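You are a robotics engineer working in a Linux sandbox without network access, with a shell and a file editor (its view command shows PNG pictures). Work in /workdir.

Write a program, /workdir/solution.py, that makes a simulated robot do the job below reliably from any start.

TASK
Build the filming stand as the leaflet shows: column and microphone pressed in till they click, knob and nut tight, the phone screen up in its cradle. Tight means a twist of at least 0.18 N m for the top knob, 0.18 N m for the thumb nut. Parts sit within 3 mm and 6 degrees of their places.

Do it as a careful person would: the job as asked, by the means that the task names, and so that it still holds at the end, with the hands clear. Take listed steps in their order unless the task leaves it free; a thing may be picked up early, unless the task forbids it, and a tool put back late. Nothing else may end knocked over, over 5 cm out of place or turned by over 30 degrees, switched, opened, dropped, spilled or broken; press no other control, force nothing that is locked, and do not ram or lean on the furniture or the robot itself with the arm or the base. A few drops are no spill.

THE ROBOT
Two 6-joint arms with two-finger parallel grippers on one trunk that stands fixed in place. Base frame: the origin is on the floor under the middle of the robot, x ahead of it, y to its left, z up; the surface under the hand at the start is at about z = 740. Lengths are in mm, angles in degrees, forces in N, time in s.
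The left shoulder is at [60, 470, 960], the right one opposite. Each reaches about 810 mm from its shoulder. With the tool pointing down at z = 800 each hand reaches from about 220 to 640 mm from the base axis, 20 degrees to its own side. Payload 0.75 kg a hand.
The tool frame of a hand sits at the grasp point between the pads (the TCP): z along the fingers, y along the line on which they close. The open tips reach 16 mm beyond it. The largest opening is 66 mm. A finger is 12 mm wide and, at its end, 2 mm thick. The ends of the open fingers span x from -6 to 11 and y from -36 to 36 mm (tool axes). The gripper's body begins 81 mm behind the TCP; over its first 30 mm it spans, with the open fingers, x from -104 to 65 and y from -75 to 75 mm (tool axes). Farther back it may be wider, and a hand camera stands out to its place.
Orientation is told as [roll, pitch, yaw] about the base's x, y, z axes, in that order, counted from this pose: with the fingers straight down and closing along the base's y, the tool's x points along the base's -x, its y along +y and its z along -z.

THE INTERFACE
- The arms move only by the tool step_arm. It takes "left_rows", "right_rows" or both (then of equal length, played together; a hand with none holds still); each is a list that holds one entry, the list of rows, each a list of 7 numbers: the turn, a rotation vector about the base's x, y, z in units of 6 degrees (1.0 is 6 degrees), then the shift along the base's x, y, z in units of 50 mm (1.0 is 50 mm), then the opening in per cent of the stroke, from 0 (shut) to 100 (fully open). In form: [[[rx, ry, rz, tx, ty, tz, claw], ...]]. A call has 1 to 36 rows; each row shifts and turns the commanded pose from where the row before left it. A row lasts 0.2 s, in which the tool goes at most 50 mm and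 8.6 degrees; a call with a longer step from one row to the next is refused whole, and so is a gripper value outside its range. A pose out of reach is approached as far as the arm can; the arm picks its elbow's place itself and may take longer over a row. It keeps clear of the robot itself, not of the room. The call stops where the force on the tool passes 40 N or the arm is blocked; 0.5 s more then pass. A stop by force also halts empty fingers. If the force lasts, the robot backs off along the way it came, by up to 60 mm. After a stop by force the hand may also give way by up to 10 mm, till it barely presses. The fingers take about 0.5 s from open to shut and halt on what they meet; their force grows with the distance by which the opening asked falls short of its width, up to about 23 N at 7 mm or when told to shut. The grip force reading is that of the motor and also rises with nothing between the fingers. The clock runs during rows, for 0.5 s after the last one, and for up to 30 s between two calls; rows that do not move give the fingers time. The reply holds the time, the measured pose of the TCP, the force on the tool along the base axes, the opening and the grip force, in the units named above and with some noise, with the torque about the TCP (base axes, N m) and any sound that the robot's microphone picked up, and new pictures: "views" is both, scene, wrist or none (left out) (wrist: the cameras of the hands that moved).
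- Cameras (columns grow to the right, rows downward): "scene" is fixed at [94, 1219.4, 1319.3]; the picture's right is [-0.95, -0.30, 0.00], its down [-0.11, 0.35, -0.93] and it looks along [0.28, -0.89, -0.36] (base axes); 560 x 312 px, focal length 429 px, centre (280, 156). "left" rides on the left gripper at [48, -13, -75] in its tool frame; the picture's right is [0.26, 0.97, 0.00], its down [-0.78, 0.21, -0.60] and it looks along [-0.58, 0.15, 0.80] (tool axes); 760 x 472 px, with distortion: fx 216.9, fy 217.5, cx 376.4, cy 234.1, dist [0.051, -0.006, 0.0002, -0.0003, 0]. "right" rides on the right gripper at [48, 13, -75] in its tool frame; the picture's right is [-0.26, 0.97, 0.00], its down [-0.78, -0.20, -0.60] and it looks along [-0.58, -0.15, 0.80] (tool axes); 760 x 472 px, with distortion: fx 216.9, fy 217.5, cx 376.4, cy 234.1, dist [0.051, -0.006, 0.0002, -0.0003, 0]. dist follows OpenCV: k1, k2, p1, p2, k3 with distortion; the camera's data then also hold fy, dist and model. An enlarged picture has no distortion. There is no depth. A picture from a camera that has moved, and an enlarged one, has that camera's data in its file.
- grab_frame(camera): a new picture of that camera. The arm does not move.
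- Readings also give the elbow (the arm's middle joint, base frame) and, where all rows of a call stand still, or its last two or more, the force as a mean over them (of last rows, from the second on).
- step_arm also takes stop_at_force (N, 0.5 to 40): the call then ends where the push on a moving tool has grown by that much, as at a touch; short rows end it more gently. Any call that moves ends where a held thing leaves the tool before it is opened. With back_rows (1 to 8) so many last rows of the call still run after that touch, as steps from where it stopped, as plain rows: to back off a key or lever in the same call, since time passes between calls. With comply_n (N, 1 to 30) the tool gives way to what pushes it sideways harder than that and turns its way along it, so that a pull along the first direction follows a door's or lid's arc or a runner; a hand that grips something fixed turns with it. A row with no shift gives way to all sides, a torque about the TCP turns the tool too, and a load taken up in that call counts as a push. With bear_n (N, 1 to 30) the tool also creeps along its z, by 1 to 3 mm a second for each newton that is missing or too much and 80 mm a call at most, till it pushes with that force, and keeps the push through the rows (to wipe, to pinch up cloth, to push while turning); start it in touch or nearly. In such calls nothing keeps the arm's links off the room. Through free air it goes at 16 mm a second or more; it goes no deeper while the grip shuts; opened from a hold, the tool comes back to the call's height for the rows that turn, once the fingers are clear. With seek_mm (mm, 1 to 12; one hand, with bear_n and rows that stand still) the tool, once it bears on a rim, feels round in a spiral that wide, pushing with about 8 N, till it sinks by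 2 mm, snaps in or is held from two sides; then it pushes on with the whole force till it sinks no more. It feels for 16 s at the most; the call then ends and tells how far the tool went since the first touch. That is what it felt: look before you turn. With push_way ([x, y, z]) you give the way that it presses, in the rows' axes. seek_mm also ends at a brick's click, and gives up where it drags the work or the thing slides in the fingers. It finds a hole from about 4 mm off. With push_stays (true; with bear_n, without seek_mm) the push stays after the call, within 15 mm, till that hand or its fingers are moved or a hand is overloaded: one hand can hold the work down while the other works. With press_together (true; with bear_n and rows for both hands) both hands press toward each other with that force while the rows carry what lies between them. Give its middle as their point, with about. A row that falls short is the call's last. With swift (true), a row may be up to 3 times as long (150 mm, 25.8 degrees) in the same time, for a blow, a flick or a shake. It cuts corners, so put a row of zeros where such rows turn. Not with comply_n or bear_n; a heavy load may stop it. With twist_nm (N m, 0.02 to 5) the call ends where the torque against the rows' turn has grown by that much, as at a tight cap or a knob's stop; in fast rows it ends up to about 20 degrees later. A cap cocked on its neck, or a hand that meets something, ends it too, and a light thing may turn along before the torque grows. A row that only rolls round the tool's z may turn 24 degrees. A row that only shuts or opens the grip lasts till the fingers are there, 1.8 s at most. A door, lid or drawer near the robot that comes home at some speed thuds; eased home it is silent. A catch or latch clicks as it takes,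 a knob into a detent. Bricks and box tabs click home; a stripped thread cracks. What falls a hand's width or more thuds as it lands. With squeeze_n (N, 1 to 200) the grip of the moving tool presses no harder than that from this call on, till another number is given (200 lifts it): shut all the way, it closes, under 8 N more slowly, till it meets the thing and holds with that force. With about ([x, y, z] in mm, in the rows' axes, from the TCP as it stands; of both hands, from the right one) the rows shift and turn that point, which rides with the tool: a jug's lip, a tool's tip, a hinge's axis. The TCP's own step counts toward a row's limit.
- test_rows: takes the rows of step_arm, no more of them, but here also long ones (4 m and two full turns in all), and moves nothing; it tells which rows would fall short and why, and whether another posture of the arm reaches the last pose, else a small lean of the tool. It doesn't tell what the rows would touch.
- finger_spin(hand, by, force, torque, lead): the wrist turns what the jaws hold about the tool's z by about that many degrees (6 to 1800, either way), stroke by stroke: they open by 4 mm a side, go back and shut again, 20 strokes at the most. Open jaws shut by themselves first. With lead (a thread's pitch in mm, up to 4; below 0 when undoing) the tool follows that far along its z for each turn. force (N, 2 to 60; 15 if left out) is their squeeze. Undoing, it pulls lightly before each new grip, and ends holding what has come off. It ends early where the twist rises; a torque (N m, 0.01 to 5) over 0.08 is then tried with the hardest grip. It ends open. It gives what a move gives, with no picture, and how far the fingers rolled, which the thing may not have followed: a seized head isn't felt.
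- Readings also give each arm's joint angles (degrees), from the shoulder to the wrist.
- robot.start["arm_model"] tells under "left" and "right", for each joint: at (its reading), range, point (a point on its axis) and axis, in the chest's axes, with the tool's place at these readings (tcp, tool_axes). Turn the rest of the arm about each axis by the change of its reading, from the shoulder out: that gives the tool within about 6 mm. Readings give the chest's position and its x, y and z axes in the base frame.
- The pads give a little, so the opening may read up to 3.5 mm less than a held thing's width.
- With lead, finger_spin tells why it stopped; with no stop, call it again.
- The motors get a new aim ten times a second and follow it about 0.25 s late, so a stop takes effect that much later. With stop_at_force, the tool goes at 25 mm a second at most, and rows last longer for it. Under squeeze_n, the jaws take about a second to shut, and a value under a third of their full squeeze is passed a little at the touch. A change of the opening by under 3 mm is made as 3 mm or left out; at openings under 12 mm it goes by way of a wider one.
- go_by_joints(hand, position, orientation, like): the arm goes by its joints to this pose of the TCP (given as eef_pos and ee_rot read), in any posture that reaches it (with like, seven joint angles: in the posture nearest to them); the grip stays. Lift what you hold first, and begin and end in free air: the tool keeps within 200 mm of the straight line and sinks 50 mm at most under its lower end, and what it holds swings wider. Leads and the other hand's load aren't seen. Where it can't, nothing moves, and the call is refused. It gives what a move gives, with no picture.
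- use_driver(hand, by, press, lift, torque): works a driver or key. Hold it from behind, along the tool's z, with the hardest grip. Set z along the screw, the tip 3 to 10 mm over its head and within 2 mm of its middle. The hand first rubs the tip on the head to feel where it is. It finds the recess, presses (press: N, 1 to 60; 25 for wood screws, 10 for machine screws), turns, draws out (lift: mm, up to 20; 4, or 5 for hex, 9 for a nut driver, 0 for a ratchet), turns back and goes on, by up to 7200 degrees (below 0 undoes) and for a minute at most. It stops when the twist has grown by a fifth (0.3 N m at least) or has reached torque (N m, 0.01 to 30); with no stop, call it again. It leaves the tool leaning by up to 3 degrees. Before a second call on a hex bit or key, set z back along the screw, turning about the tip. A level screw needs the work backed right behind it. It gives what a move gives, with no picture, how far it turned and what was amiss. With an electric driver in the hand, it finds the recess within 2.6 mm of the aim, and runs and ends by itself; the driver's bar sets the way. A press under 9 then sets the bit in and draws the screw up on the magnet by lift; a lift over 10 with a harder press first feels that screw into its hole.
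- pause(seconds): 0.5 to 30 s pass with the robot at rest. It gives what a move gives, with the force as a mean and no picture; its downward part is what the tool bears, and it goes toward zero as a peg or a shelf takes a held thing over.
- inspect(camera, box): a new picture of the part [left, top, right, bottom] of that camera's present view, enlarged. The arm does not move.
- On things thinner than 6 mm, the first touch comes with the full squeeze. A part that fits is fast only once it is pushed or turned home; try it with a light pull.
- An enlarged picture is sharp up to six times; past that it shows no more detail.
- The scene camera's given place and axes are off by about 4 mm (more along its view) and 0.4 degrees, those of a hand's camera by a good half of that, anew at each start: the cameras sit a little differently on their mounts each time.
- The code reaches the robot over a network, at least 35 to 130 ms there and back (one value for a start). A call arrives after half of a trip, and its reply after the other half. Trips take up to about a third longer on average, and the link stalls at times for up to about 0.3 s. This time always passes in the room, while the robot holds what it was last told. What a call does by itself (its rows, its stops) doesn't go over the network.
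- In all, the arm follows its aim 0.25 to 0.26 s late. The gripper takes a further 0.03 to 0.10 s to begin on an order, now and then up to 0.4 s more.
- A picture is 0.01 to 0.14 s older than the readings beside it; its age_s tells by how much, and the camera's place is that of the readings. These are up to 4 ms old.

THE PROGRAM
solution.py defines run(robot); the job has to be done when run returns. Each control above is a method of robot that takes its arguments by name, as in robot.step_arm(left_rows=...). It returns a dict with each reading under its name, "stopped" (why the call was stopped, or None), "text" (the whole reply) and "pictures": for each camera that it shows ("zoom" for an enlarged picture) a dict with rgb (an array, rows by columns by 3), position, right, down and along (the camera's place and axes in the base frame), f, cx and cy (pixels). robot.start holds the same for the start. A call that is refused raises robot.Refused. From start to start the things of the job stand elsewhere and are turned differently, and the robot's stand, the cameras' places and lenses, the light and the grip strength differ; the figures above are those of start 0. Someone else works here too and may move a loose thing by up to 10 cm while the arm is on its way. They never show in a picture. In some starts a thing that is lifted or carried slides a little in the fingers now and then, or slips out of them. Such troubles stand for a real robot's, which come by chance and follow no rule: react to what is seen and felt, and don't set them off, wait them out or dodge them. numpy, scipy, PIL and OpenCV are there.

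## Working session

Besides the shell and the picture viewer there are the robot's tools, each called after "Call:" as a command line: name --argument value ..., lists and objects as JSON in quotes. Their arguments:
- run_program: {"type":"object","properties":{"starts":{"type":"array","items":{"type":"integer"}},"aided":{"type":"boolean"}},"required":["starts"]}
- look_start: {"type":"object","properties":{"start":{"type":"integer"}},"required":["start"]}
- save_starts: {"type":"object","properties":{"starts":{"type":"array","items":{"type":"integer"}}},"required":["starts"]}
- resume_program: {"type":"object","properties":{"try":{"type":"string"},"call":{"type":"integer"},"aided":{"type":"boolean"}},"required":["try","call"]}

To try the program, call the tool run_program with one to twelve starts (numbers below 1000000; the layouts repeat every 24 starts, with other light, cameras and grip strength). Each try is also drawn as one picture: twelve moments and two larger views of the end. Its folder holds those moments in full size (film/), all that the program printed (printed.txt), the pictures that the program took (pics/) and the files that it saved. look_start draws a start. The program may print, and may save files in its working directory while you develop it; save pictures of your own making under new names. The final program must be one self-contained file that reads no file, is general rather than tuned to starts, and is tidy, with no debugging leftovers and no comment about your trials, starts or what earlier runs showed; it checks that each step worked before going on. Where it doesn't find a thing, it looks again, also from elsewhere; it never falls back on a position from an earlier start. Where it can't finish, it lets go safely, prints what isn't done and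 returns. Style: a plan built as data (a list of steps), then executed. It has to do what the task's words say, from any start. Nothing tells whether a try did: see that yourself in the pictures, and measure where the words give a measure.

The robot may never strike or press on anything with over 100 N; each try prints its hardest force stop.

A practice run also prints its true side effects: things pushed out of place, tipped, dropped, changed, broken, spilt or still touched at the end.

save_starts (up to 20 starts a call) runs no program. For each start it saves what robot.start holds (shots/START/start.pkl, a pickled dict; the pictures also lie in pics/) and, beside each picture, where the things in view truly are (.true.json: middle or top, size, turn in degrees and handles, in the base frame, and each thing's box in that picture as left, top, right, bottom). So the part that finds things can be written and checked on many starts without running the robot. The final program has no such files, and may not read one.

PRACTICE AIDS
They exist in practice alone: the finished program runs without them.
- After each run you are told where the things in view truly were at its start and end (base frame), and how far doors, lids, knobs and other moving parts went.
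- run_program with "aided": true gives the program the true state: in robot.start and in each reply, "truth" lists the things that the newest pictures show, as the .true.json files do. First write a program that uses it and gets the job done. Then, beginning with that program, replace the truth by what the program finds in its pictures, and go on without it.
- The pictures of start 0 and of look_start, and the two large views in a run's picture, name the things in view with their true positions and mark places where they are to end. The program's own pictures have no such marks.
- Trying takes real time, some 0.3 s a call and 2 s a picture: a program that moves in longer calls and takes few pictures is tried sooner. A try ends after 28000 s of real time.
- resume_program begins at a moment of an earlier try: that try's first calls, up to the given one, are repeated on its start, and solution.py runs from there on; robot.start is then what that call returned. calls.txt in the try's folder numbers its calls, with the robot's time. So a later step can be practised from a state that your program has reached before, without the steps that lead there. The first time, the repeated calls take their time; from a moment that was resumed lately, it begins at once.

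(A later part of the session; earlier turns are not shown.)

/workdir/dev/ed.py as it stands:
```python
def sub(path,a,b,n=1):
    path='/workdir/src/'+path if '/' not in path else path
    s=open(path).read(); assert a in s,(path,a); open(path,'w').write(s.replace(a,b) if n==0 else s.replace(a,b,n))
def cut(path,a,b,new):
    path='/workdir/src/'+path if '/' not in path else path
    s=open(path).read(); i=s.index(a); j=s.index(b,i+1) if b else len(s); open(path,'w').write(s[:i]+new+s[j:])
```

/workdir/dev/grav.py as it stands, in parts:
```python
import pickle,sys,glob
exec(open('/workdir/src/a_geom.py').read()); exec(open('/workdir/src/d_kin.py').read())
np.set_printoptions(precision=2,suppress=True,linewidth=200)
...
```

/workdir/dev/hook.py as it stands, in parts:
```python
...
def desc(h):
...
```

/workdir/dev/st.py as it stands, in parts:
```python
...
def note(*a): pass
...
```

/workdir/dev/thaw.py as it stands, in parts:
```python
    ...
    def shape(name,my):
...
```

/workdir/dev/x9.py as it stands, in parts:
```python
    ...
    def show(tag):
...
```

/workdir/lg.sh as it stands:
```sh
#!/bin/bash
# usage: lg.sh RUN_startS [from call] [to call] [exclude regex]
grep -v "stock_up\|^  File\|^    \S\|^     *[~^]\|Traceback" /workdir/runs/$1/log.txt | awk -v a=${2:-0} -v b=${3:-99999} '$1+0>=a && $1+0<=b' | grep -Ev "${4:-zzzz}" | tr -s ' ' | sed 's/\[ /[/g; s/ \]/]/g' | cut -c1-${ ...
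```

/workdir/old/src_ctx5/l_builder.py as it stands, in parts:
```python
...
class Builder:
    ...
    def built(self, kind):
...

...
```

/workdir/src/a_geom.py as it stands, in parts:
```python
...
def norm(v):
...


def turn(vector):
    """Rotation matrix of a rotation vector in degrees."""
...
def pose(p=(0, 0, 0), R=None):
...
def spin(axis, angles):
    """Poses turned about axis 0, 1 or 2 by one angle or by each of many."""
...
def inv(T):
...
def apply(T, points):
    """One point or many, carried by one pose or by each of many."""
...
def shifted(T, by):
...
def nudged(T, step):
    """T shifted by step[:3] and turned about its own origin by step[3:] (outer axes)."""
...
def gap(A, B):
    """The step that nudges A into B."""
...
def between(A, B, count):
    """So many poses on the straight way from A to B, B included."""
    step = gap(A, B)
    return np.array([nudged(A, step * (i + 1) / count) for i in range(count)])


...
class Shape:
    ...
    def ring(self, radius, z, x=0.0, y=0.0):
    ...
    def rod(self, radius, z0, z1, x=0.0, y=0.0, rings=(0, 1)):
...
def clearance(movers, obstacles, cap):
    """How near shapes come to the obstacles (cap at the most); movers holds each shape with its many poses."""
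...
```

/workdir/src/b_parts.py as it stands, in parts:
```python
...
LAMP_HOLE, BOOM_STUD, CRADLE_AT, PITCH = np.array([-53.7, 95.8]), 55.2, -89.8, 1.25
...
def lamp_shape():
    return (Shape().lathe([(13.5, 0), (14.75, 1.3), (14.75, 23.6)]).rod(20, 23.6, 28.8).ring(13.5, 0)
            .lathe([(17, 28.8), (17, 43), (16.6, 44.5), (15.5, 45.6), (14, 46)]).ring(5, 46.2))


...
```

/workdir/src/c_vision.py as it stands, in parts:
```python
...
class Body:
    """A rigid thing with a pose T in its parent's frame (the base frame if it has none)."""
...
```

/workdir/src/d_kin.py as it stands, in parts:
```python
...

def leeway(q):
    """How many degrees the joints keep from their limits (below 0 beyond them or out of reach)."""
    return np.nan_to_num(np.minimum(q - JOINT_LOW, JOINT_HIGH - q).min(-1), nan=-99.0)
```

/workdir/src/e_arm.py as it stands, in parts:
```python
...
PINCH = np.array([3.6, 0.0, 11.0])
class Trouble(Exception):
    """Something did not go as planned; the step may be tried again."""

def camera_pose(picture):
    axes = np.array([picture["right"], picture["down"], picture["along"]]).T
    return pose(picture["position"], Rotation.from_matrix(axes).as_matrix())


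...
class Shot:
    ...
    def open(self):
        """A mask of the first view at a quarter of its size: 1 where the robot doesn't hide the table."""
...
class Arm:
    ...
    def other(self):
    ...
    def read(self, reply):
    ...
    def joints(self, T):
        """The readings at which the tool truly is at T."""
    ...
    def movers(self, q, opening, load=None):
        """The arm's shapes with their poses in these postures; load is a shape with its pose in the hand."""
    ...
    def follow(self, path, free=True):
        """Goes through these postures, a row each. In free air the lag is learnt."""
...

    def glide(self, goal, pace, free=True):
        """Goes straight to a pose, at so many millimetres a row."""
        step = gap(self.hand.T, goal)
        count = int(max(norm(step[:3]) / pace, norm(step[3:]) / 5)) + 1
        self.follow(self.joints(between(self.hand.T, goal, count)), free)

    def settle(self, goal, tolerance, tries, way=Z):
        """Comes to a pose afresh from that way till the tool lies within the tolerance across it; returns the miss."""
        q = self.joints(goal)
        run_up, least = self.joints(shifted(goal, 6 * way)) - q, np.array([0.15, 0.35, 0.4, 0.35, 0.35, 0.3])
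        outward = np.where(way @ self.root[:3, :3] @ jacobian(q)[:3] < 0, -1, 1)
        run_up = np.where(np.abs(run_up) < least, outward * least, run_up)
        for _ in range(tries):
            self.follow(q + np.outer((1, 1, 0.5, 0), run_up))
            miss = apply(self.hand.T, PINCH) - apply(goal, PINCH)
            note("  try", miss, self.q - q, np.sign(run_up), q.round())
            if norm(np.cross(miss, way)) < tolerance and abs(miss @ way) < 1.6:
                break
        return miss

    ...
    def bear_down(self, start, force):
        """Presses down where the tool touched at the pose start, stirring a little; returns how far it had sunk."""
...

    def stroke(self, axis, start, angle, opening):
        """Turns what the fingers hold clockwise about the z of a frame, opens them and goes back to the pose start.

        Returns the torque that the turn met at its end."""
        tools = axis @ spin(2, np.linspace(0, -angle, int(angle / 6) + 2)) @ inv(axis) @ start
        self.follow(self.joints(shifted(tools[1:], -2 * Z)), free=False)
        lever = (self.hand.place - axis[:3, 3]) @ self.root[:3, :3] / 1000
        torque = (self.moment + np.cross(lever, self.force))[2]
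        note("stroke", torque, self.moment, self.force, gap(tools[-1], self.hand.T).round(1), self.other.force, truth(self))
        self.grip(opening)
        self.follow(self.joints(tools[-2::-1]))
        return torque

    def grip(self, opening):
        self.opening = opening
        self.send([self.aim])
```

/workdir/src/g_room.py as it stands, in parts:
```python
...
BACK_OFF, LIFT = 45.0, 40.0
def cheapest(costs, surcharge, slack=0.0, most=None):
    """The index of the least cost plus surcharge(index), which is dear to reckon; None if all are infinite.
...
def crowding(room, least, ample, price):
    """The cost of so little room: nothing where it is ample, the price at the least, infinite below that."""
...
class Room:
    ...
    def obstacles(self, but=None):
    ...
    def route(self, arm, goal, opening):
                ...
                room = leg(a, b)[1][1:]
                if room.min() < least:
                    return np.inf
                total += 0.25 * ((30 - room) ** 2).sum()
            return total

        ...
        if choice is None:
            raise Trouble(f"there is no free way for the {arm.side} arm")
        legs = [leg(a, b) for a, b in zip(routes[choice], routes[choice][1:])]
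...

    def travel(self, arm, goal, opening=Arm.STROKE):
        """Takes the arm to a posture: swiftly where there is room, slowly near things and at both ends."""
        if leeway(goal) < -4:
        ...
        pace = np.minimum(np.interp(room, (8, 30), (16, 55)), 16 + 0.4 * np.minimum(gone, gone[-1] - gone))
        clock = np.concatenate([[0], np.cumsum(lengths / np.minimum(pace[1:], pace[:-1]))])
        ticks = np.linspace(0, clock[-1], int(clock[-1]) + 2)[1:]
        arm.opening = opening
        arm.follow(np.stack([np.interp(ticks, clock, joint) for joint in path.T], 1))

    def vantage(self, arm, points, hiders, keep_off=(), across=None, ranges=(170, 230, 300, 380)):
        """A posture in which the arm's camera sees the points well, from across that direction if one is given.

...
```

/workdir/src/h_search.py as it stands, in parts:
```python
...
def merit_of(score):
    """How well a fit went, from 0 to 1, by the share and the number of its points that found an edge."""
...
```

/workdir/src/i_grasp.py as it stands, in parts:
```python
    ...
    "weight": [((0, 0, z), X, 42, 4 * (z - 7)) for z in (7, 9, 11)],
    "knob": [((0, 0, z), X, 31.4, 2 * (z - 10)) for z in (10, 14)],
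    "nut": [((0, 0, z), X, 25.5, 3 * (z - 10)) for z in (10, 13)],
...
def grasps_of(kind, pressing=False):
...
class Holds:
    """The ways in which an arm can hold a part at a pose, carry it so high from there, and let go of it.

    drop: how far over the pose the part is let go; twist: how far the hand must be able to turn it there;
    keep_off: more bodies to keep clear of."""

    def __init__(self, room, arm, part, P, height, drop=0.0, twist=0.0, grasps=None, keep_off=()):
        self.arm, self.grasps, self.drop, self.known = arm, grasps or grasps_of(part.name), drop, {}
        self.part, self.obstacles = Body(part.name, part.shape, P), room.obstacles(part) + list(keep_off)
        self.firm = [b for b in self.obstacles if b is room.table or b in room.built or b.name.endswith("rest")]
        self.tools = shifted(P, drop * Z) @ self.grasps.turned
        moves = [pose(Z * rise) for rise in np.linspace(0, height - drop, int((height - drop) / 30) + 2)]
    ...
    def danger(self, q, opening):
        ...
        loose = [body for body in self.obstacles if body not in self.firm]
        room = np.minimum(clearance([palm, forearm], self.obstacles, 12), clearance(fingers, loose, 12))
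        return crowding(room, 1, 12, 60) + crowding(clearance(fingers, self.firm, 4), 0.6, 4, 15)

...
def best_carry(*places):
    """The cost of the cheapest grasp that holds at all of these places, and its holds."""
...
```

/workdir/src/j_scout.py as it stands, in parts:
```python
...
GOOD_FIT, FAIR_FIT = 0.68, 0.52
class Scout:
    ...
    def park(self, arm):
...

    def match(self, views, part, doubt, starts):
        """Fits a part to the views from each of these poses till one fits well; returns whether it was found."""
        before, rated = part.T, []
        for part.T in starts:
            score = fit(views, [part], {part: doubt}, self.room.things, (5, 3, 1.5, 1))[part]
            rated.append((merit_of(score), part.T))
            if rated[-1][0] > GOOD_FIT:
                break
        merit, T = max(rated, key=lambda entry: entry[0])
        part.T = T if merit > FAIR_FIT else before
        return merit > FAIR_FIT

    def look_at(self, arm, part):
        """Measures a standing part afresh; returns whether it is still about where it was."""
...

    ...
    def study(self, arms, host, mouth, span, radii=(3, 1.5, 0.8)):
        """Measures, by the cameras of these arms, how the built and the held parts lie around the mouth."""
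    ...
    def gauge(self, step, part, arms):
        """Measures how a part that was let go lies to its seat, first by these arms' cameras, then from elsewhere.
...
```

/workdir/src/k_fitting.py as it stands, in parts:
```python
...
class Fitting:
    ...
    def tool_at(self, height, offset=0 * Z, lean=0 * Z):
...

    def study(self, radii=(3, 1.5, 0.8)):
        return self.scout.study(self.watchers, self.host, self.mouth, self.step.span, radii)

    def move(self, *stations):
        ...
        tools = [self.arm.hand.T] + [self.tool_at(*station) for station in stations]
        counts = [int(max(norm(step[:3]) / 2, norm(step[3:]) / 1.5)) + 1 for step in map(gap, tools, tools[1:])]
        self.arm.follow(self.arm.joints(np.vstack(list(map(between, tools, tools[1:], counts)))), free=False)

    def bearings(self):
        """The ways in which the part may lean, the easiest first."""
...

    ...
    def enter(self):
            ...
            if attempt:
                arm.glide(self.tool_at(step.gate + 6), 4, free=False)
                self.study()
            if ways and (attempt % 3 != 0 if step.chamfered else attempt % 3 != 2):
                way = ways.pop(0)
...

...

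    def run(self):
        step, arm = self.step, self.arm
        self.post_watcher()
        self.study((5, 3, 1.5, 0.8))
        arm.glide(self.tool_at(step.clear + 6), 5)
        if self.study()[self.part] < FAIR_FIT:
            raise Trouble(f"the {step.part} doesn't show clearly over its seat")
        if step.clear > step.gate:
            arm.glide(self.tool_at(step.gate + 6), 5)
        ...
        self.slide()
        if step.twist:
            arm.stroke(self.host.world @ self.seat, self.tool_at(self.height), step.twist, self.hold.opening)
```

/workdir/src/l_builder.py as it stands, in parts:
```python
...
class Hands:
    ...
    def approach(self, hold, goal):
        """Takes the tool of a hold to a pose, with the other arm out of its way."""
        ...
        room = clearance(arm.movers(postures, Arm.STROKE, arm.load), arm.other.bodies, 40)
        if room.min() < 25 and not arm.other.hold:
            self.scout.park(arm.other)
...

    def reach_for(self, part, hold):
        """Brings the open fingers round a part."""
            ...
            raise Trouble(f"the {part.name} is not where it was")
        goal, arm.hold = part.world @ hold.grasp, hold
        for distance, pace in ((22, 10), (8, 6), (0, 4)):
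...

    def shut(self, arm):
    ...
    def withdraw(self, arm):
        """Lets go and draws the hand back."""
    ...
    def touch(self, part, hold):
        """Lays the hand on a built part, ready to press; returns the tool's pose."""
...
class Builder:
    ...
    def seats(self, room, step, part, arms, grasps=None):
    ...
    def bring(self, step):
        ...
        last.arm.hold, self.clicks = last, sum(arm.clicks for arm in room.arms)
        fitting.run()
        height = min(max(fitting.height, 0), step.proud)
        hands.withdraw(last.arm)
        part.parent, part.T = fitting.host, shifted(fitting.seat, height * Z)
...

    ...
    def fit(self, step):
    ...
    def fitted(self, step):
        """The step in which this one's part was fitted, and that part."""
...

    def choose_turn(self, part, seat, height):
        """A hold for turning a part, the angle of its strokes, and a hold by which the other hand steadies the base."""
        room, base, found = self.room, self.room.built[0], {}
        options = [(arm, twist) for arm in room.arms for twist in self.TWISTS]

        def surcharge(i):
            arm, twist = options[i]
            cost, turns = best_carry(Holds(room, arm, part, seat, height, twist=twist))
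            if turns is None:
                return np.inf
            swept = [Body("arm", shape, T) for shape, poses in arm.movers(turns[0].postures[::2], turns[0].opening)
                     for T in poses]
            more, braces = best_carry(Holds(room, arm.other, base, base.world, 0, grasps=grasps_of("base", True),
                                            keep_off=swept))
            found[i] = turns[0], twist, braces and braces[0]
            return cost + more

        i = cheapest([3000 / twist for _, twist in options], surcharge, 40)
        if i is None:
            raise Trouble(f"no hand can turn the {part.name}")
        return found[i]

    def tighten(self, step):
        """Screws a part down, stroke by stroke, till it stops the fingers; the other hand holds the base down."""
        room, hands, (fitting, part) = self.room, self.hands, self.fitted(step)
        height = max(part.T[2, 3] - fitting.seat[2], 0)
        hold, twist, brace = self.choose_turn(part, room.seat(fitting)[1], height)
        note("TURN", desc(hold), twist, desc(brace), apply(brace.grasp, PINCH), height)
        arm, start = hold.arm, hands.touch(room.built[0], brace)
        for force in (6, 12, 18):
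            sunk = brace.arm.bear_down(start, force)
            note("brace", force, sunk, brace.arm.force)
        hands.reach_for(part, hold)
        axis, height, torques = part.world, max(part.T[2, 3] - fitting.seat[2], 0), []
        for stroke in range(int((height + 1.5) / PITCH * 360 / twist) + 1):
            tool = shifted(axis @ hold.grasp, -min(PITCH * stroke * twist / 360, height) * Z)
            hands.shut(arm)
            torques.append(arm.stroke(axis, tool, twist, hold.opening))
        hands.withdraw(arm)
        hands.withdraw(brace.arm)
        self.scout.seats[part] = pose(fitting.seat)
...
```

View /workdir/dev/sheet.png

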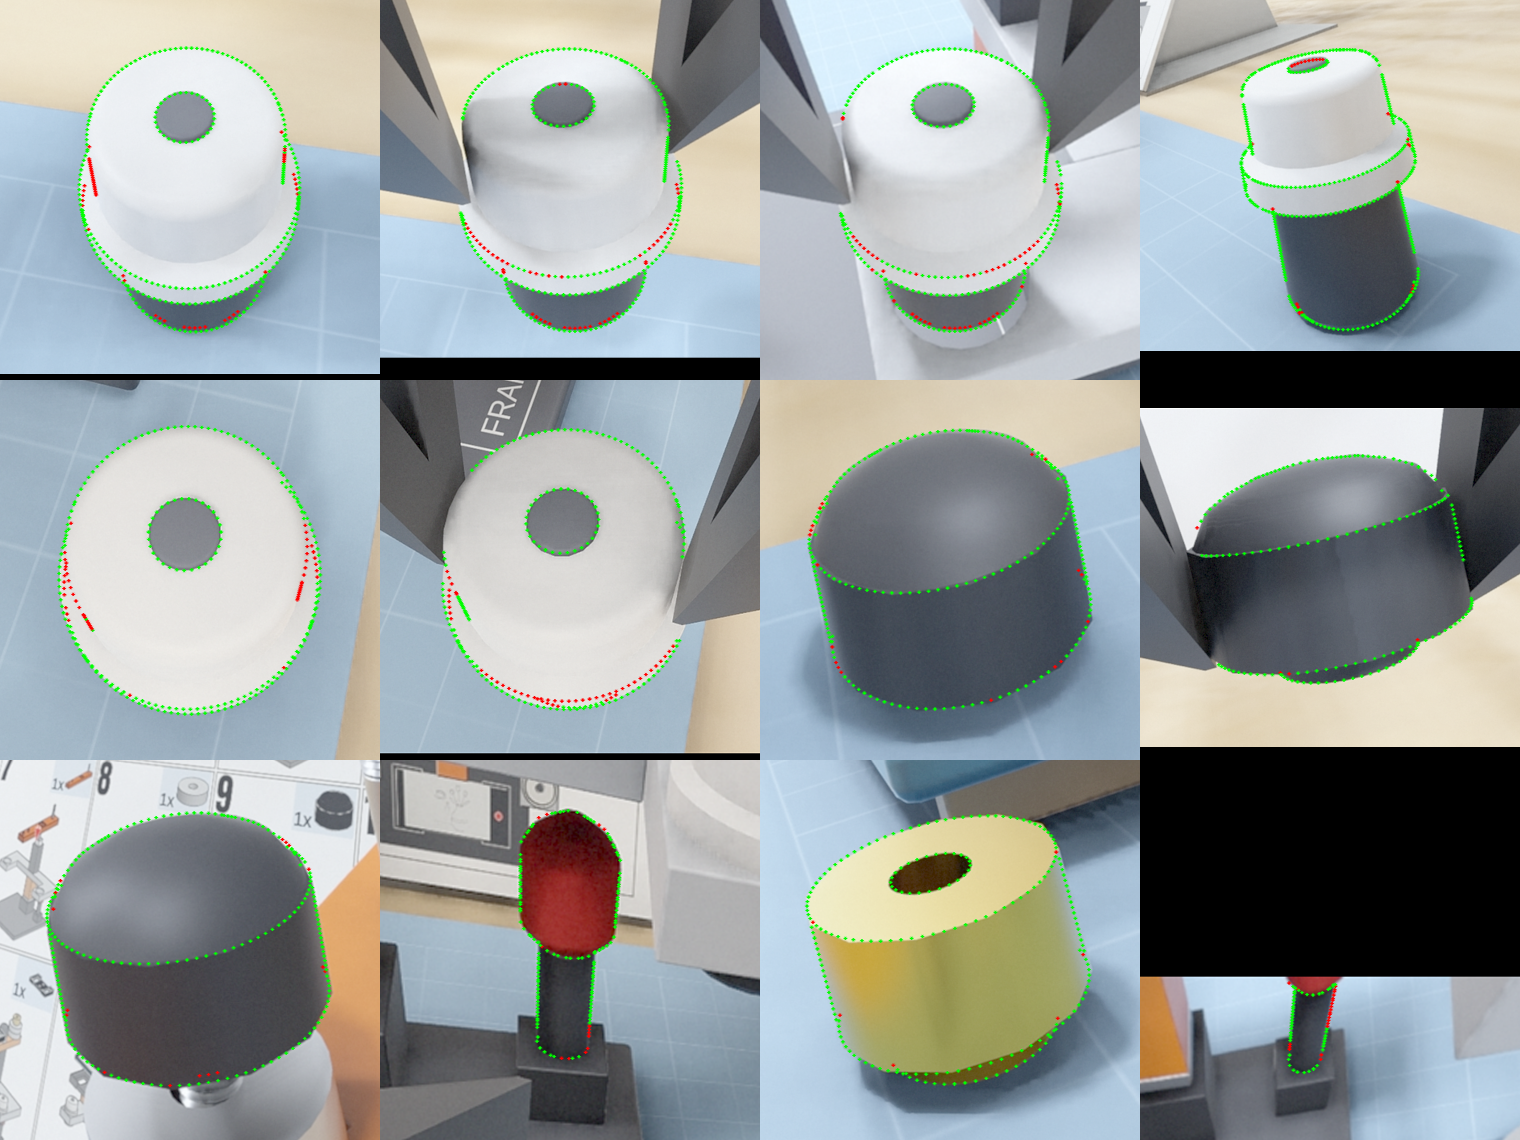

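```bash
cd /workdir && python3 - <<'E'
exec(open('dev/ed.py').read())
sub('b_parts.py','[(13.5, 0), (14.75, 1.3), (14.75, 23.6)]).rod(20, 23.6, 28.8).ring(13.5, 0)','[(1, 0), (13.5, 0), (14.75, 1.3), (14.75, 23.6)]).rod(20, 23.6, 28.8)')
E
W=140 ./lg.sh 029_start0 630 1200 | grep " stroke" | awk 'NR%2==1 || (NR>26 && NR<40) || NR>70' | cut -d' ' -f2,5- ; ls runs/029_start0; cat dev/p1.py | head -40; cat dev/prep.py
```

```text
638 0.12 [-0.06 -0.07 0.09] [-6.8 3. 0.2] [-0.6 -0.5 -0.4 -0.3 -0.1 0.1] [-2.5 -2.6 23.6] 
646 0.19 [0.11 -0.04 0.14] [-7.5 5.6 0.2] [-0. 0.7 -1. -0.2 -0.3 -0.3] [-2.3 -3. 24.5] 
654 0.12 [0.15 -0.02 0.07] [-7.5 5.4 -0.6] [0.2 0.3 0.6 -0.4 -0.3 -0.] [-1.1 -2.1 24.] 
662 0.08 [-0.06 -0.1 0.03] [-8.9 5.5 0.6] [0.3 0.3 0.6 -0.3 -0.3 -0.5] [-0.5 -1.8 24.3] 
670 0.11 [-0.13 -0.04 0.05] [-9.2 5.6 -0.3] [0.2 0.5 -0.3 -0.1 -0.2 -0.2] [-0.8 -1. 23.8] 
678 0.18 [-0.05 -0.04 0.12] [-9.1 4.7 0.7] [0.5 0.3 0.9 -0.3 -0.2 0.3] [0.1 -1.3 23.] 
686 0.12 [0.09 -0.11 0.09] [-6. 3. 0.7] [0.2 -0.1 0.1 -0.5 -0.4 -0.2] [0.5 -1.3 23.4] 
694 0.18 [-0.04 -0.11 0.15] [-5.5 2.4 -0.3] [-0. 0.2 -0.1 -0.3 -0.3 -0.1] [0.2 -1.7 23.] 
702 0.11 [0.14 0.01 0.06] [-7.4 4.4 0.5] [0.5 1.2 -0. -0.4 -0.3 0.] [-0.8 0.2 23.7] 
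710 0.17 [-0.07 0.02 0.1] [-9.3 6.4 0.3] [0.9 1. -0.5 -0.2 -0.4 -0.3] [0. -0.7 23.6] 
718 0.13 [-0.02 -0.17 0.07] [-8.6 4.7 0.8] [0.9 0.5 0.7 -0.4 -0.6 -0.6] [-0.7 -1. 23.3] 
726 0.15 [-0.17 -0.15 0.09] [-8.8 5.3 -0.4] [0.8 0.3 0.3 -0.1 -0.4 -0.7] [0.4 -1.4 24.6] 
734 0.12 [-0.15 -0.05 0.08] [-7.1 3.9 -0.3] [0.6 0.1 -0.1 -0.2 -0.2 -0.2] [-0.4 -2.3 23.5] 
742 0.13 [-0.07 -0.13 0.09] [-6.4 3.4 0.1] [0.4 0.2 0.3 -0.1 -0.2 -0.5] [-0.9 -1.5 23.9] 
746 0.23 [0.15 -0.11 0.17] [-7.9 5.5 -0.3] [0.9 1.1 0.1 -0.2 -0.1 -0.4] [-0.6 -1.1 23.3] 
750 0.32 [0.06 -0.12 0.27] [-7.7 4.5 1.2] [1. 0.3 0.9 -0.2 -0.1 0.2] [0.3 -0.4 23.2] 
754 0.48 [0.12 -0.12 0.44] [-6. 2.6 0.7] [0.9 0. -0.5 -0.3 0.8 0.7] [-0.9 -1. 24.4] 
758 0.29 [-0.01 -0.12 0.27] [-4.1 0.6 -0.6] [0.7 -1.8 0.1 -0.5 0.3 0.3] [-0.5 -0.5 22.9] 
762 0.34 [-0.01 -0.14 0.31] [-5.7 1.5 -0.4] [0.7 -0.3 1. -0.3 0.2 0.1] [-0.3 -0.3 23.8] 
766 0.31 [-0.03 -0.09 0.3] [-3.3 0.7 0.] [0.7 -2.3 -0.2 -0.5 0.1 0.2] [0.3 -1.2 23.] 
958 0.12 [0.18 -0.08 0.1] [-6.2 -6.9 -2.2] [0.1 -0.2 0.1 0.3 0.2 -0.1] [0.1 -0.9 0.4] 
1886 [0.05 -0.21 0.12] [-4.1 0.9 0.8] [-0.6 -1.7 0.6 0.1 -0.5 -0.1] [1.1 1.8 23.] 
1893 [0.02 -0.18 0.13] [-5.3 2.1 0.6] [-0.3 -1.6 -0.6 0.1 -0.5 -0.3] [0.1 1.3 22.9] 
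1900 [0.04 0. 0.] [1.7 -1.7 -0.5] [-0.4 -2.1 0.3 -0. -0.5 -0.6] [1.4 0.6 21.6] 
1908 [0.01 -0.1 0.12] [-6.1 3.3 0.4] [-0.6 -0.9 0.7 -0.2 -0.5 -0.1] [-0.3 0.5 23.] 
1915 [-0.04 -0.23 0.15] [-3.3 -0.7 -0.4] [-0.8 -1.3 -0.7 0.2 -0.6 -0.2] [-0.7 -0.2 23.] 
1930 [0.05 -0.22 0.06] [-6.4 1.9 0.9] [-0.4 -1.2 0.9 0.1 -0.8 -0.2] [0. 0.6 22.3] 
1945 [-0.08 -0.11 0.1] [-4.7 1.8 -0.2] [-0.9 -1.1 -0.4 0.1 -0.5 -0.4] [-0.6 -0.1 23.1] 
1960 [-0.05 -0.11 0.15] [-3. 0. 0.4] [-0.6 -1.5 0.3 -0.3 -0.6 -0.3] [0.2 0.5 22.7] 
1975 [-0.06 -0.18 0.07] [-5.7 3.1 0.2] [-0.5 -1.2 -0.5 0. -0.5 -0.3] [-0.1 -0.4 22.7] 
1989 [0.03 -0.14 0.09] [-4.4 2. -0.4] [-0.4 -2.3 0.5 -0. -0.8 -0.6] [-0.4 -0.4 22.3] 
2004 [-0.09 -0.15 0.12] [-5. 2.2 -0.6] [-0.4 -1.9 -0.3 -0.3 -0.6 -0.6] [0. -0.8 22.7] 
2018 [-0.06 -0.24 0.12] [-4.2 0. 0.] [-0.7 -1.4 0.2 0. -0.5 -0.3] [-0.2 0. 21.7] 
2033 [-0.01 -0.16 0.1] [-4.2 -0.2 -0.1] [-0.6 -1.4 0.5 -0.4 -0.4 -0.] [-0.4 -0.2 23.] 
2048 [0.05 -0.2 0.11] [-4.9 1.3 -0.2] [-0.7 -1.1 -0.6 -0.1 -0.5 -0.2] [0.7 0.7 23.] 
2063 [-0.04 -0.22 0.14] [-5.9 1.6 0.9] [-0.3 -1.8 -0.1 0.1 -0.5 -0.7] [0.3 0.7 22.7] 
2077 [-0.09 -0.05 0.11] [-5.9 2.3 0.2] [-0.6 -1.6 -0.7 -0.2 -0.6 -0.7] [-1.1 -0.2 22.6] 
2092 [-0.03 -0.19 0.11] [-4.2 -0.1 0.2] [-0.7 -1.7 1.3 0. -0.5 -0.3] [0. -1.1 22.2] 
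2108 [0.01 -0.2 0.15] [-2. -1.3 0.2] [-0.5 -1.4 1.6 -0.3 -1. -0.3] [0.5 -0.1 21.9] 
2123 [0.07 -0.12 0.1] [-4.6 1.7 0.4] [-0.3 -1.4 -0.7 -0. -0.8 -0.5] [0.8 0. 23.9] 
2138 [0.1 -0.07 0.07] [-5.7 1.9 0.3] [-0.3 -1.1 0.1 -0. -0.7 -0.2] [0. -0.3 22.7] 
2153 [0. -0.18 0.09] [-5.6 2.2 1.5] [-0.4 -0.7 0.7 0. -0.6 -0.3] [0.3 -0.4 22.7] 
2160 [-0.06 -0.25 0.11] [-3. -0.4 1.] [-0.3 -1.4 -0.2 0.1 -0.6 -0.1] [0. 0.2 23.5] 
2167 [-0.06 -0.16 0.15] [-3.3 0. 0.6] [-0.7 -1.2 0. -0. -0.5 0.1] [0.9 -0.5 22.6] 
2174 [0.12 -0.15 0.1] [-8.6 4.3 0.3] [-0.3 -0.2 -0.2 -0.1 -0.4 -0.4] [-0.4 0.3 23.4] 
2182 [0.05 -0.22 0.11] [-6. 1.9 0.6] [-0.6 -1.2 0.3 0.1 -0.6 -0.2] [0. -0.4 23.6] 
calls.txt
film
film.png
fits
log.txt
pics
printed.txt
sends.pkl
solution.py
state_10.pkl
state_11.pkl
state_12.pkl
state_13.pkl
state_14.pkl
state_15.pkl
state_16.pkl
state_9.pkl
exec(open('/workdir/dev/prep.py').read())
import copy
def desc(h): 
    T=h.arm.frames(h.postures[0])[-1]; return '%s%.0f%s%s:%.0f'%(h.arm.side[0],180-tilt_of(T),'u' if T[2,0]<0 else '^','d' if h.drop else '',h.cost)
def world(s):
    arms,shots=cached(s); room=Room(arms); room.locate_stand()
    room.things=[Body(n,SHAPES[n],T) for n,T in pickle.load(open(f'/workdir/dev/found_{s}.pkl','rb'))]
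    if s==7: [b for b in room.things if b.name=='column'][0].T=pose((100,-165,4))
    room.built=[room.things[0]]; return arms,room
for s in map(int,sys.argv[1:]):
    arms,room=world(s)
    built={'base':room.things[0]}; done=room.built; out=[]; t0=time.time()
    for st in PLAN:
        if st.action=='tighten':
            part=built[st.part]; txt=st.part+' turn:'
            for tw in (105,90,75,60,45,30):
                c,h=min((best_carry(Holds(room,a,part,part.world,10,0,tw)) for a in arms),key=lambda r:r[0])
                if h:
                    h=h[0]; ko=[Body('',sh,T) for sh,P in h.arm.movers(h.postures,h.opening) for T in P]; t=time.time()
                    c2,h2=best_carry(Holds(room,h.arm.other,done[0],done[0].world,0,grasps=grasps_of('base',True),keep_off=ko))
                    txt+=' %d[%s|%s(%.0fs)]'%(tw,desc(h),h2 and desc(h2[0])+str(apply(h2[0].grasp,PINCH)[:2].round()),time.time()-t)
                    if c<40: break
            out.append(txt)
        if st.action!='fit': continue
        seat=built[st.host].world@pose(st.seat); txt=st.part[:5]+':'
        for leg in range(3):
            t=time.time(); res=[]
            for part in [b for b in room.things if b.name==st.part and b not in done]:
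                picks=[Holds(room,a,part,part.world,40) for a in arms]; seats=[Holds(room,a,part,seat,st.clear+20,d) for a in arms for d in {0,st.drop}]
                res+=[(*best_carry(p,q),part,True,picks,seats) for p in picks for q in seats if p.arm is q.arm]
            c,h,part,direct,picks,seats=min(res,key=lambda r:r[0])
            if c>130:
                c2,h2=best_detour(part,picks,seats,room,room)
                if c2+40<c: c,h,direct=c2,h2,False
            if h is None: txt+='NONE'+str(part.place.round())+str([(x.arm.side[0],round(min(999,x.costs.min()))) for x in picks+seats]); break
            txt+='%.0f[%s|%s](%.0fs)'%(c,desc(h[0]),desc(h[1]),time.time()-t)
            if direct: break
            part.T=h[1].part.T; txt+=str(part.place.round())
        if leg or c>80: out.append(txt)
        part.T=seat; built[st.part]=part; done.append(part)
exec(open('/workdir/dev/cal1.py').read().split("if __name__")[0])
import re
def cached(s):
    f=f'/workdir/dev/cache_{s}.pkl'
    if not os.path.exists(f):
        arms,shots=load(s,False)
        pickle.dump(([(a.told_root,a.errors,a.fixes) for a in arms],[(x.camera.T,0) for x in shots]),open(f,'wb'))
    A,S=pickle.load(open(f,'rb'))
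    d=run_dir(s); R=pickle.load(open(d+'/rec.pkl','rb')); rob=FakeRobot(pickle.load(open(d+'/start.pkl','rb')))
    arms=[]; Arm(rob,'right',arms); Arm(rob,'left',arms); shots=[]
    for a,(r,e,fx) in zip(arms,A): a.told_root,a.errors,a.fixes=r,e,fx; a.calibrate()
    for f,z,(T,B) in zip(R[:20:2],R[1:20:2],S):
        a=[a for a in arms if a.side==f['side']][0]; a.q,a.width=f['q'],f['width']; a.other.q,a.other.width=f['oq'],f['owidth']; a.update(); a.other.update()
        shots.append(Shot(a,[view_of(f,None),view_of(z,None)])); shots[-1].camera.T=T
    return arms,shots
def true_parts(s):
    M=inv(true_mat(s)); out=[]
    for t in truth_things(s):
        n=NAMES[t['name']]; out.append((n,apply(M,t['centre']),t['yaw']+90,t['tilt']))
    return out
```

```bash
cd /workdir && cp -r src old/src_ctx6 && python3 - <<'E'
exec(open('dev/ed.py').read())
# --- pacing
sub('d_kin.py','def leeway(q):','''def paced(path, rows):
    """The postures, a row each, along a path whose pieces are to take so many rows."""
    clock = np.concatenate([[0], np.cumsum(np.nan_to_num(rows) + 1e-4)])
    ticks = np.linspace(0, clock[-1], int(clock[-1]) + 2)[1:]
    return np.stack([np.interp(ticks, clock, joint) for joint in path.T], 1)


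def leeway(q):''')
cut('g_room.py','        clock = np.concatenate([[0], np.cumsum(lengths / np.minimum','    def vantage','''        arm.opening = opening
        arm.follow(paced(path, lengths / np.minimum(pace[1:], pace[:-1])))

''')
cut('e_arm.py','    def glide(','    def settle','''    def trace(self, tools, pace, free=True):
        """Goes from the first of these poses through the others, at so many millimetres a row and no joint hurrying."""
        path, steps = self.joints(tools), np.linalg.norm(gap(tools[:-1], tools[1:]).reshape(-1, 2, 3), axis=2)
        rows = np.hstack([steps / (pace, min(0.75 * pace, 6)), np.abs(np.diff(path, axis=0)) / 7]).max(1)
        self.follow(paced(path, rows), free)

    def glide(self, goal, pace, free=True):
        """Goes straight to a pose."""
        self.trace(between(self.hand.T, goal, 12), pace, free)

''')
sub('a_geom.py','''    """So many poses on the straight way from A to B, B included."""
    step = gap(A, B)
    return np.array([nudged(A, step * (i + 1) / count) for i in range(count)])''','''    """So many poses on the straight way from A to B, both included."""
    return np.array([nudged(A, step) for step in np.linspace(0, gap(A, B), count)])''')
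cut('k_fitting.py','        counts = [int(max(norm(step[:3]) / 2','    def bearings','''        self.arm.trace(np.vstack([between(a, b, 4) for a, b in zip(tools, tools[1:])]), 2, free=False)

''')
cut('e_arm.py','    def stroke(','    def grip(','''    def stroke(self, axis, start, angle, opening):
        """Turns the tool from the pose start clockwise about the z of a frame, opens it and goes back a little higher.

        Returns the torque that the turn met at its end."""
        tools = axis @ spin(2, np.linspace(0, -angle, int(angle / 3) + 2)) @ inv(axis) @ start
        tools = tools[:max(2, np.append(leeway(self.joints(tools)) > -3, False).argmin())]
        self.trace(shifted(tools, -Z), 8, free=False)
        lever = (self.hand.place - axis[:3, 3]) @ self.root[:3, :3] / 1000
        torque = (self.moment + np.cross(lever, self.force))[2]
        note("stroke", torque, self.force, gap(tools[-1], self.hand.T).round(1), self.other.force, self.width)
        self.grip(opening)
        self.trace(shifted(tools, np.outer(np.minimum(np.arange(len(tools)), 2.5), Z))[::-1], 8)
        return torque

''')
# --- no way
sub('e_arm.py','def camera_pose(picture):','''class Blocked(Trouble):
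    """There is no free way for an arm; it has not moved."""


def camera_pose(picture):''')
sub('g_room.py','raise Trouble(f"there is no free way','raise Blocked(f"there is no free way')
cut('l_builder.py','        if room.min() < 25 and not arm.other.hold:','    def reach_for','''        if room.min() > 25 or arm.other.hold:
            with suppress(Blocked):
                return self.room.travel(arm, q, hold.opening)
        if not arm.other.hold:
            self.scout.park(arm.other)
        self.room.travel(arm, q, hold.opening)

''')
# --- holds for turning
sub('i_grasp.py','''    keep_off: more bodies to keep clear of."""

    def __init__(self, room, arm, part, P, height, drop=0.0, twist=0.0, grasps=None, keep_off=()):
        self.arm, self.grasps, self.drop, self.known = arm, grasps or grasps_of(part.name), drop, {}
        self.part, self.obstacles = Body(part.name, part.shape, P), room.obstacles(part) + list(keep_off)
        self.firm = [b for b in self.obstacles if b is room.table or b in room.built or b.name.endswith("rest")]
''','''    keep_off: more bodies to keep clear of; margin: more room for all that reaches as high as the part."""

    def __init__(self, room, arm, part, P, height, drop=0.0, twist=0.0, grasps=None, keep_off=(), margin=0.0):
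        self.arm, self.grasps, self.drop, self.known = arm, grasps or grasps_of(part.name), drop, {}
        self.part, self.obstacles = Body(part.name, part.shape, P), room.obstacles(part) + list(keep_off)
        self.firm = [b for b in self.obstacles if b is room.table or b in room.built or b.name.endswith("rest")]
        self.margin, level = margin, P[2, 3] + 5 if margin else np.inf
        self.firm = [body for body in self.firm if apply(body.world, body.shape.hull)[:, 2].max() < level]
''')
sub('i_grasp.py','''        room = np.minimum(clearance([palm, forearm], self.obstacles, 12), clearance(fingers, loose, 12))
        return crowding(room, 1, 12, 60) + crowding(clearance(fingers, self.firm, 4), 0.6, 4, 15)''','''        room = np.minimum(clearance([palm, forearm], self.obstacles, 18), clearance(fingers, loose, 18)) - self.margin
        return crowding(room, 1, 12, 60) + crowding(clearance(fingers, self.firm, 4), 0.6, 4, 15 + 6 * self.margin)''')
sub('i_grasp.py','"knob": [((0, 0, z), X, 31.4, 2 * (z - 10)) for z in (10, 14)]','"knob": [((0, 0, z), X, 31.4, 3 * (z - 11)) for z in (11, 14)]')
cut('l_builder.py','    def choose_turn','\0' if 0 else None,'''    def choose_turn(self, part, seat, height):
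        """A hold for turning a part, the angle of its strokes, and a hold by which the other hand steadies the base."""
        room, base, found = self.room, self.room.built[0], {}
        options = [(arm, twist) for arm in room.arms for twist in self.TWISTS]

        def surcharge(i):
            arm, twist = options[i]
            cost, turns = best_carry(Holds(room, arm, part, seat, height, twist=twist, margin=5))
            if turns is None:
                return np.inf
            swept = [Body("arm", shape, T) for shape, poses in arm.movers(turns[0].postures[::2], turns[0].opening)
                     for T in poses]
            more, braces = best_carry(Holds(room, arm.other, base, base.world, 25, grasps=grasps_of("base", True),
                                            keep_off=swept))
            found[i] = turns[0], twist, braces and braces[0]
            return cost + more

        i = cheapest([3000 / twist for _, twist in options], surcharge, 40)
        if i is None:
            raise Trouble(f"no hand can turn the {part.name}")
        return found[i]

    def screw_down(self, fitting, part, hold, twist):
        """Turns a part stroke by stroke till it is down and has withstood the hardest grip for most of a turn."""
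        arm, seat, lead = hold.arm, pose(fitting.seat), PITCH * twist / 360
        height, idle, withstood = part.T[2, 3] - seat[2, 3], [], 0

        def stroke():
            return arm.stroke(part.world, part.world @ hold.grasp, twist, hold.opening)

        idle += [stroke(), stroke()]
        for count in range(1, int((fitting.proud + 8) / lead)):
            self.hands.shut(arm)
            torque, height = stroke(), height - lead
            part.T = self.scout.seats[part] = shifted(seat, max(height, 0) * Z)
            if height > 1:
                idle.append(torque)
                if count % int(2.5 / lead) == 0:
                    self.hands.sight(arm, part, hold)
                    height = part.T[2, 3] - seat[2, 3]
            elif height < 0.2 and torque > np.median(idle) + 0.08:
                withstood += twist
            note("screw", height, torque - np.median(idle), withstood)
            if withstood > 280:
                return
            if height < -3:
                break
        raise Trouble(f"the {part.name} doesn't get tight")

    def tighten(self, step):
        """Screws a part down while the other hand holds the base down."""
        room, hands, (fitting, part) = self.room, self.hands, self.fitted(step)
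        if not self.watchers:
            self.fit(fitting)
            fitting, part = self.fitted(step)
        hold, twist, brace = self.choose_turn(part, room.seat(fitting)[1], max(part.T[2, 3] - fitting.seat[2], 0))
        note("TURN", desc(hold), twist, desc(brace), apply(brace.grasp, PINCH), part.T[2, 3] - fitting.seat[2])
        start = hands.touch(room.built[0], brace)
        for force in (6, 12, 18):
            brace.arm.bear_down(start, force)
        hands.reach_for(part, hold)
        self.screw_down(fitting, part, hold, twist)
        hands.withdraw(hold.arm)
        hands.withdraw(brace.arm)
        miss = self.scout.gauge(fitting, part, [hold.arm])
        note("GAUGE", miss)
        if miss is None or miss[2] > 1.2:
            raise Trouble(f"the {part.name} is not down on its seat")
''')
cut('l_builder.py','    def reach_for','        goal, arm.hold = part.world @ hold.grasp, hold','''    def sight(self, arm, part, hold):
        """Measures afresh where a part lies that the open hand is near."""
        if part in self.room.built:
            merits = self.scout.study([arm], part, apply(part.world @ hold.grasp, PINCH), 45, (5, 3, 1.5, 0.8))
            found = merits[part] > FAIR_FIT
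        else:
            found = self.scout.look_at(arm, part)
        if not found:
            raise Trouble(f"the {part.name} is not where it was")

    def reach_for(self, part, hold):
        """Brings the open fingers round a part."""
        arm = hold.arm
        self.approach(hold, shifted(part.world @ hold.grasp, BACK_OFF * hold.way))
        self.sight(arm, part, hold)
''')
# --- matching
cut('j_scout.py','    def match(','    def look_at(','''    def match(self, views, part, doubt, starts):
        """Fits a part to the views from each of these poses, the likeliest first; returns whether it was found."""
        before, rated = part.T, []
        for part.T in starts:
            score = fit(views, [part], {part: doubt}, self.room.things, (5, 3, 1.5, 1))[part]
            rated.append((merit_of(score) - 0.07 * bool(rated), part.T))
            if rated[-1][0] > GOOD_FIT:
                break
        merit, T = max(rated, key=lambda entry: entry[0])
        part.T = T if merit > FAIR_FIT else before
        return merit > FAIR_FIT

''')
# --- the stand must show too
cut('k_fitting.py','        self.study((5, 3, 1.5, 0.8))\n','        if step.clear > step.gate:','''        self.check((5, 3, 1.5, 0.8))
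        arm.glide(self.tool_at(step.clear + 6), 5)
        self.check((3, 1.5, 0.8))
''')
sub('k_fitting.py','''    def study(self, radii=(3, 1.5, 0.8)):
        return self.scout.study(self.watchers, self.host, self.mouth, self.step.span, radii)
''','''    def check(self, radii=(3, 1.5, 0.8)):
        """Measures the part and the stand afresh; both must show."""
        merits = self.scout.study(self.watchers, self.host, self.mouth, self.step.span, radii)
        if min(merits.pop(self.part), max(merits.values())) < FAIR_FIT:
            raise Trouble(f"the {self.step.part} doesn't show clearly over its seat")
''')
sub('k_fitting.py','                self.study()\n','                self.check()\n')
sub('k_fitting.py','self.check((3, 1.5, 0.8))','self.check()')
sub('k_fitting.py','''        if step.twist:
            arm.stroke(self.host.world @ self.seat, self.tool_at(self.height), step.twist, self.hold.opening)
''','''        height = max(self.height, 0)
        if step.twist:
            arm.stroke(self.host.world @ self.seat, self.tool_at(height - 1), step.twist, self.hold.opening)
        return min(height, step.proud)
''')
sub('k_fitting.py','    def run(self):\n','    def run(self):\n        """Returns how far over its seat the part will stay when it is let go."""\n')
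sub('l_builder.py','''        fitting.run()
        height = min(max(fitting.height, 0), step.proud)
''','''        height = fitting.run()
''')
E
sed -n '/def run(self)/,$p' src/k_fitting.py
```

```text
    def run(self):
        """Returns how far over its seat the part will stay when it is let go."""
        step, arm = self.step, self.arm
        self.post_watcher()
        self.check((5, 3, 1.5, 0.8))
        arm.glide(self.tool_at(step.clear + 6), 5)
        self.check()
        if step.clear > step.gate:
            arm.glide(self.tool_at(step.gate + 6), 5)
        self.enter()
        self.slide()
        height = max(self.height, 0)
        if step.twist:
            arm.stroke(self.host.world @ self.seat, self.tool_at(height - 1), step.twist, self.hold.opening)
        return min(height, step.proud)
```

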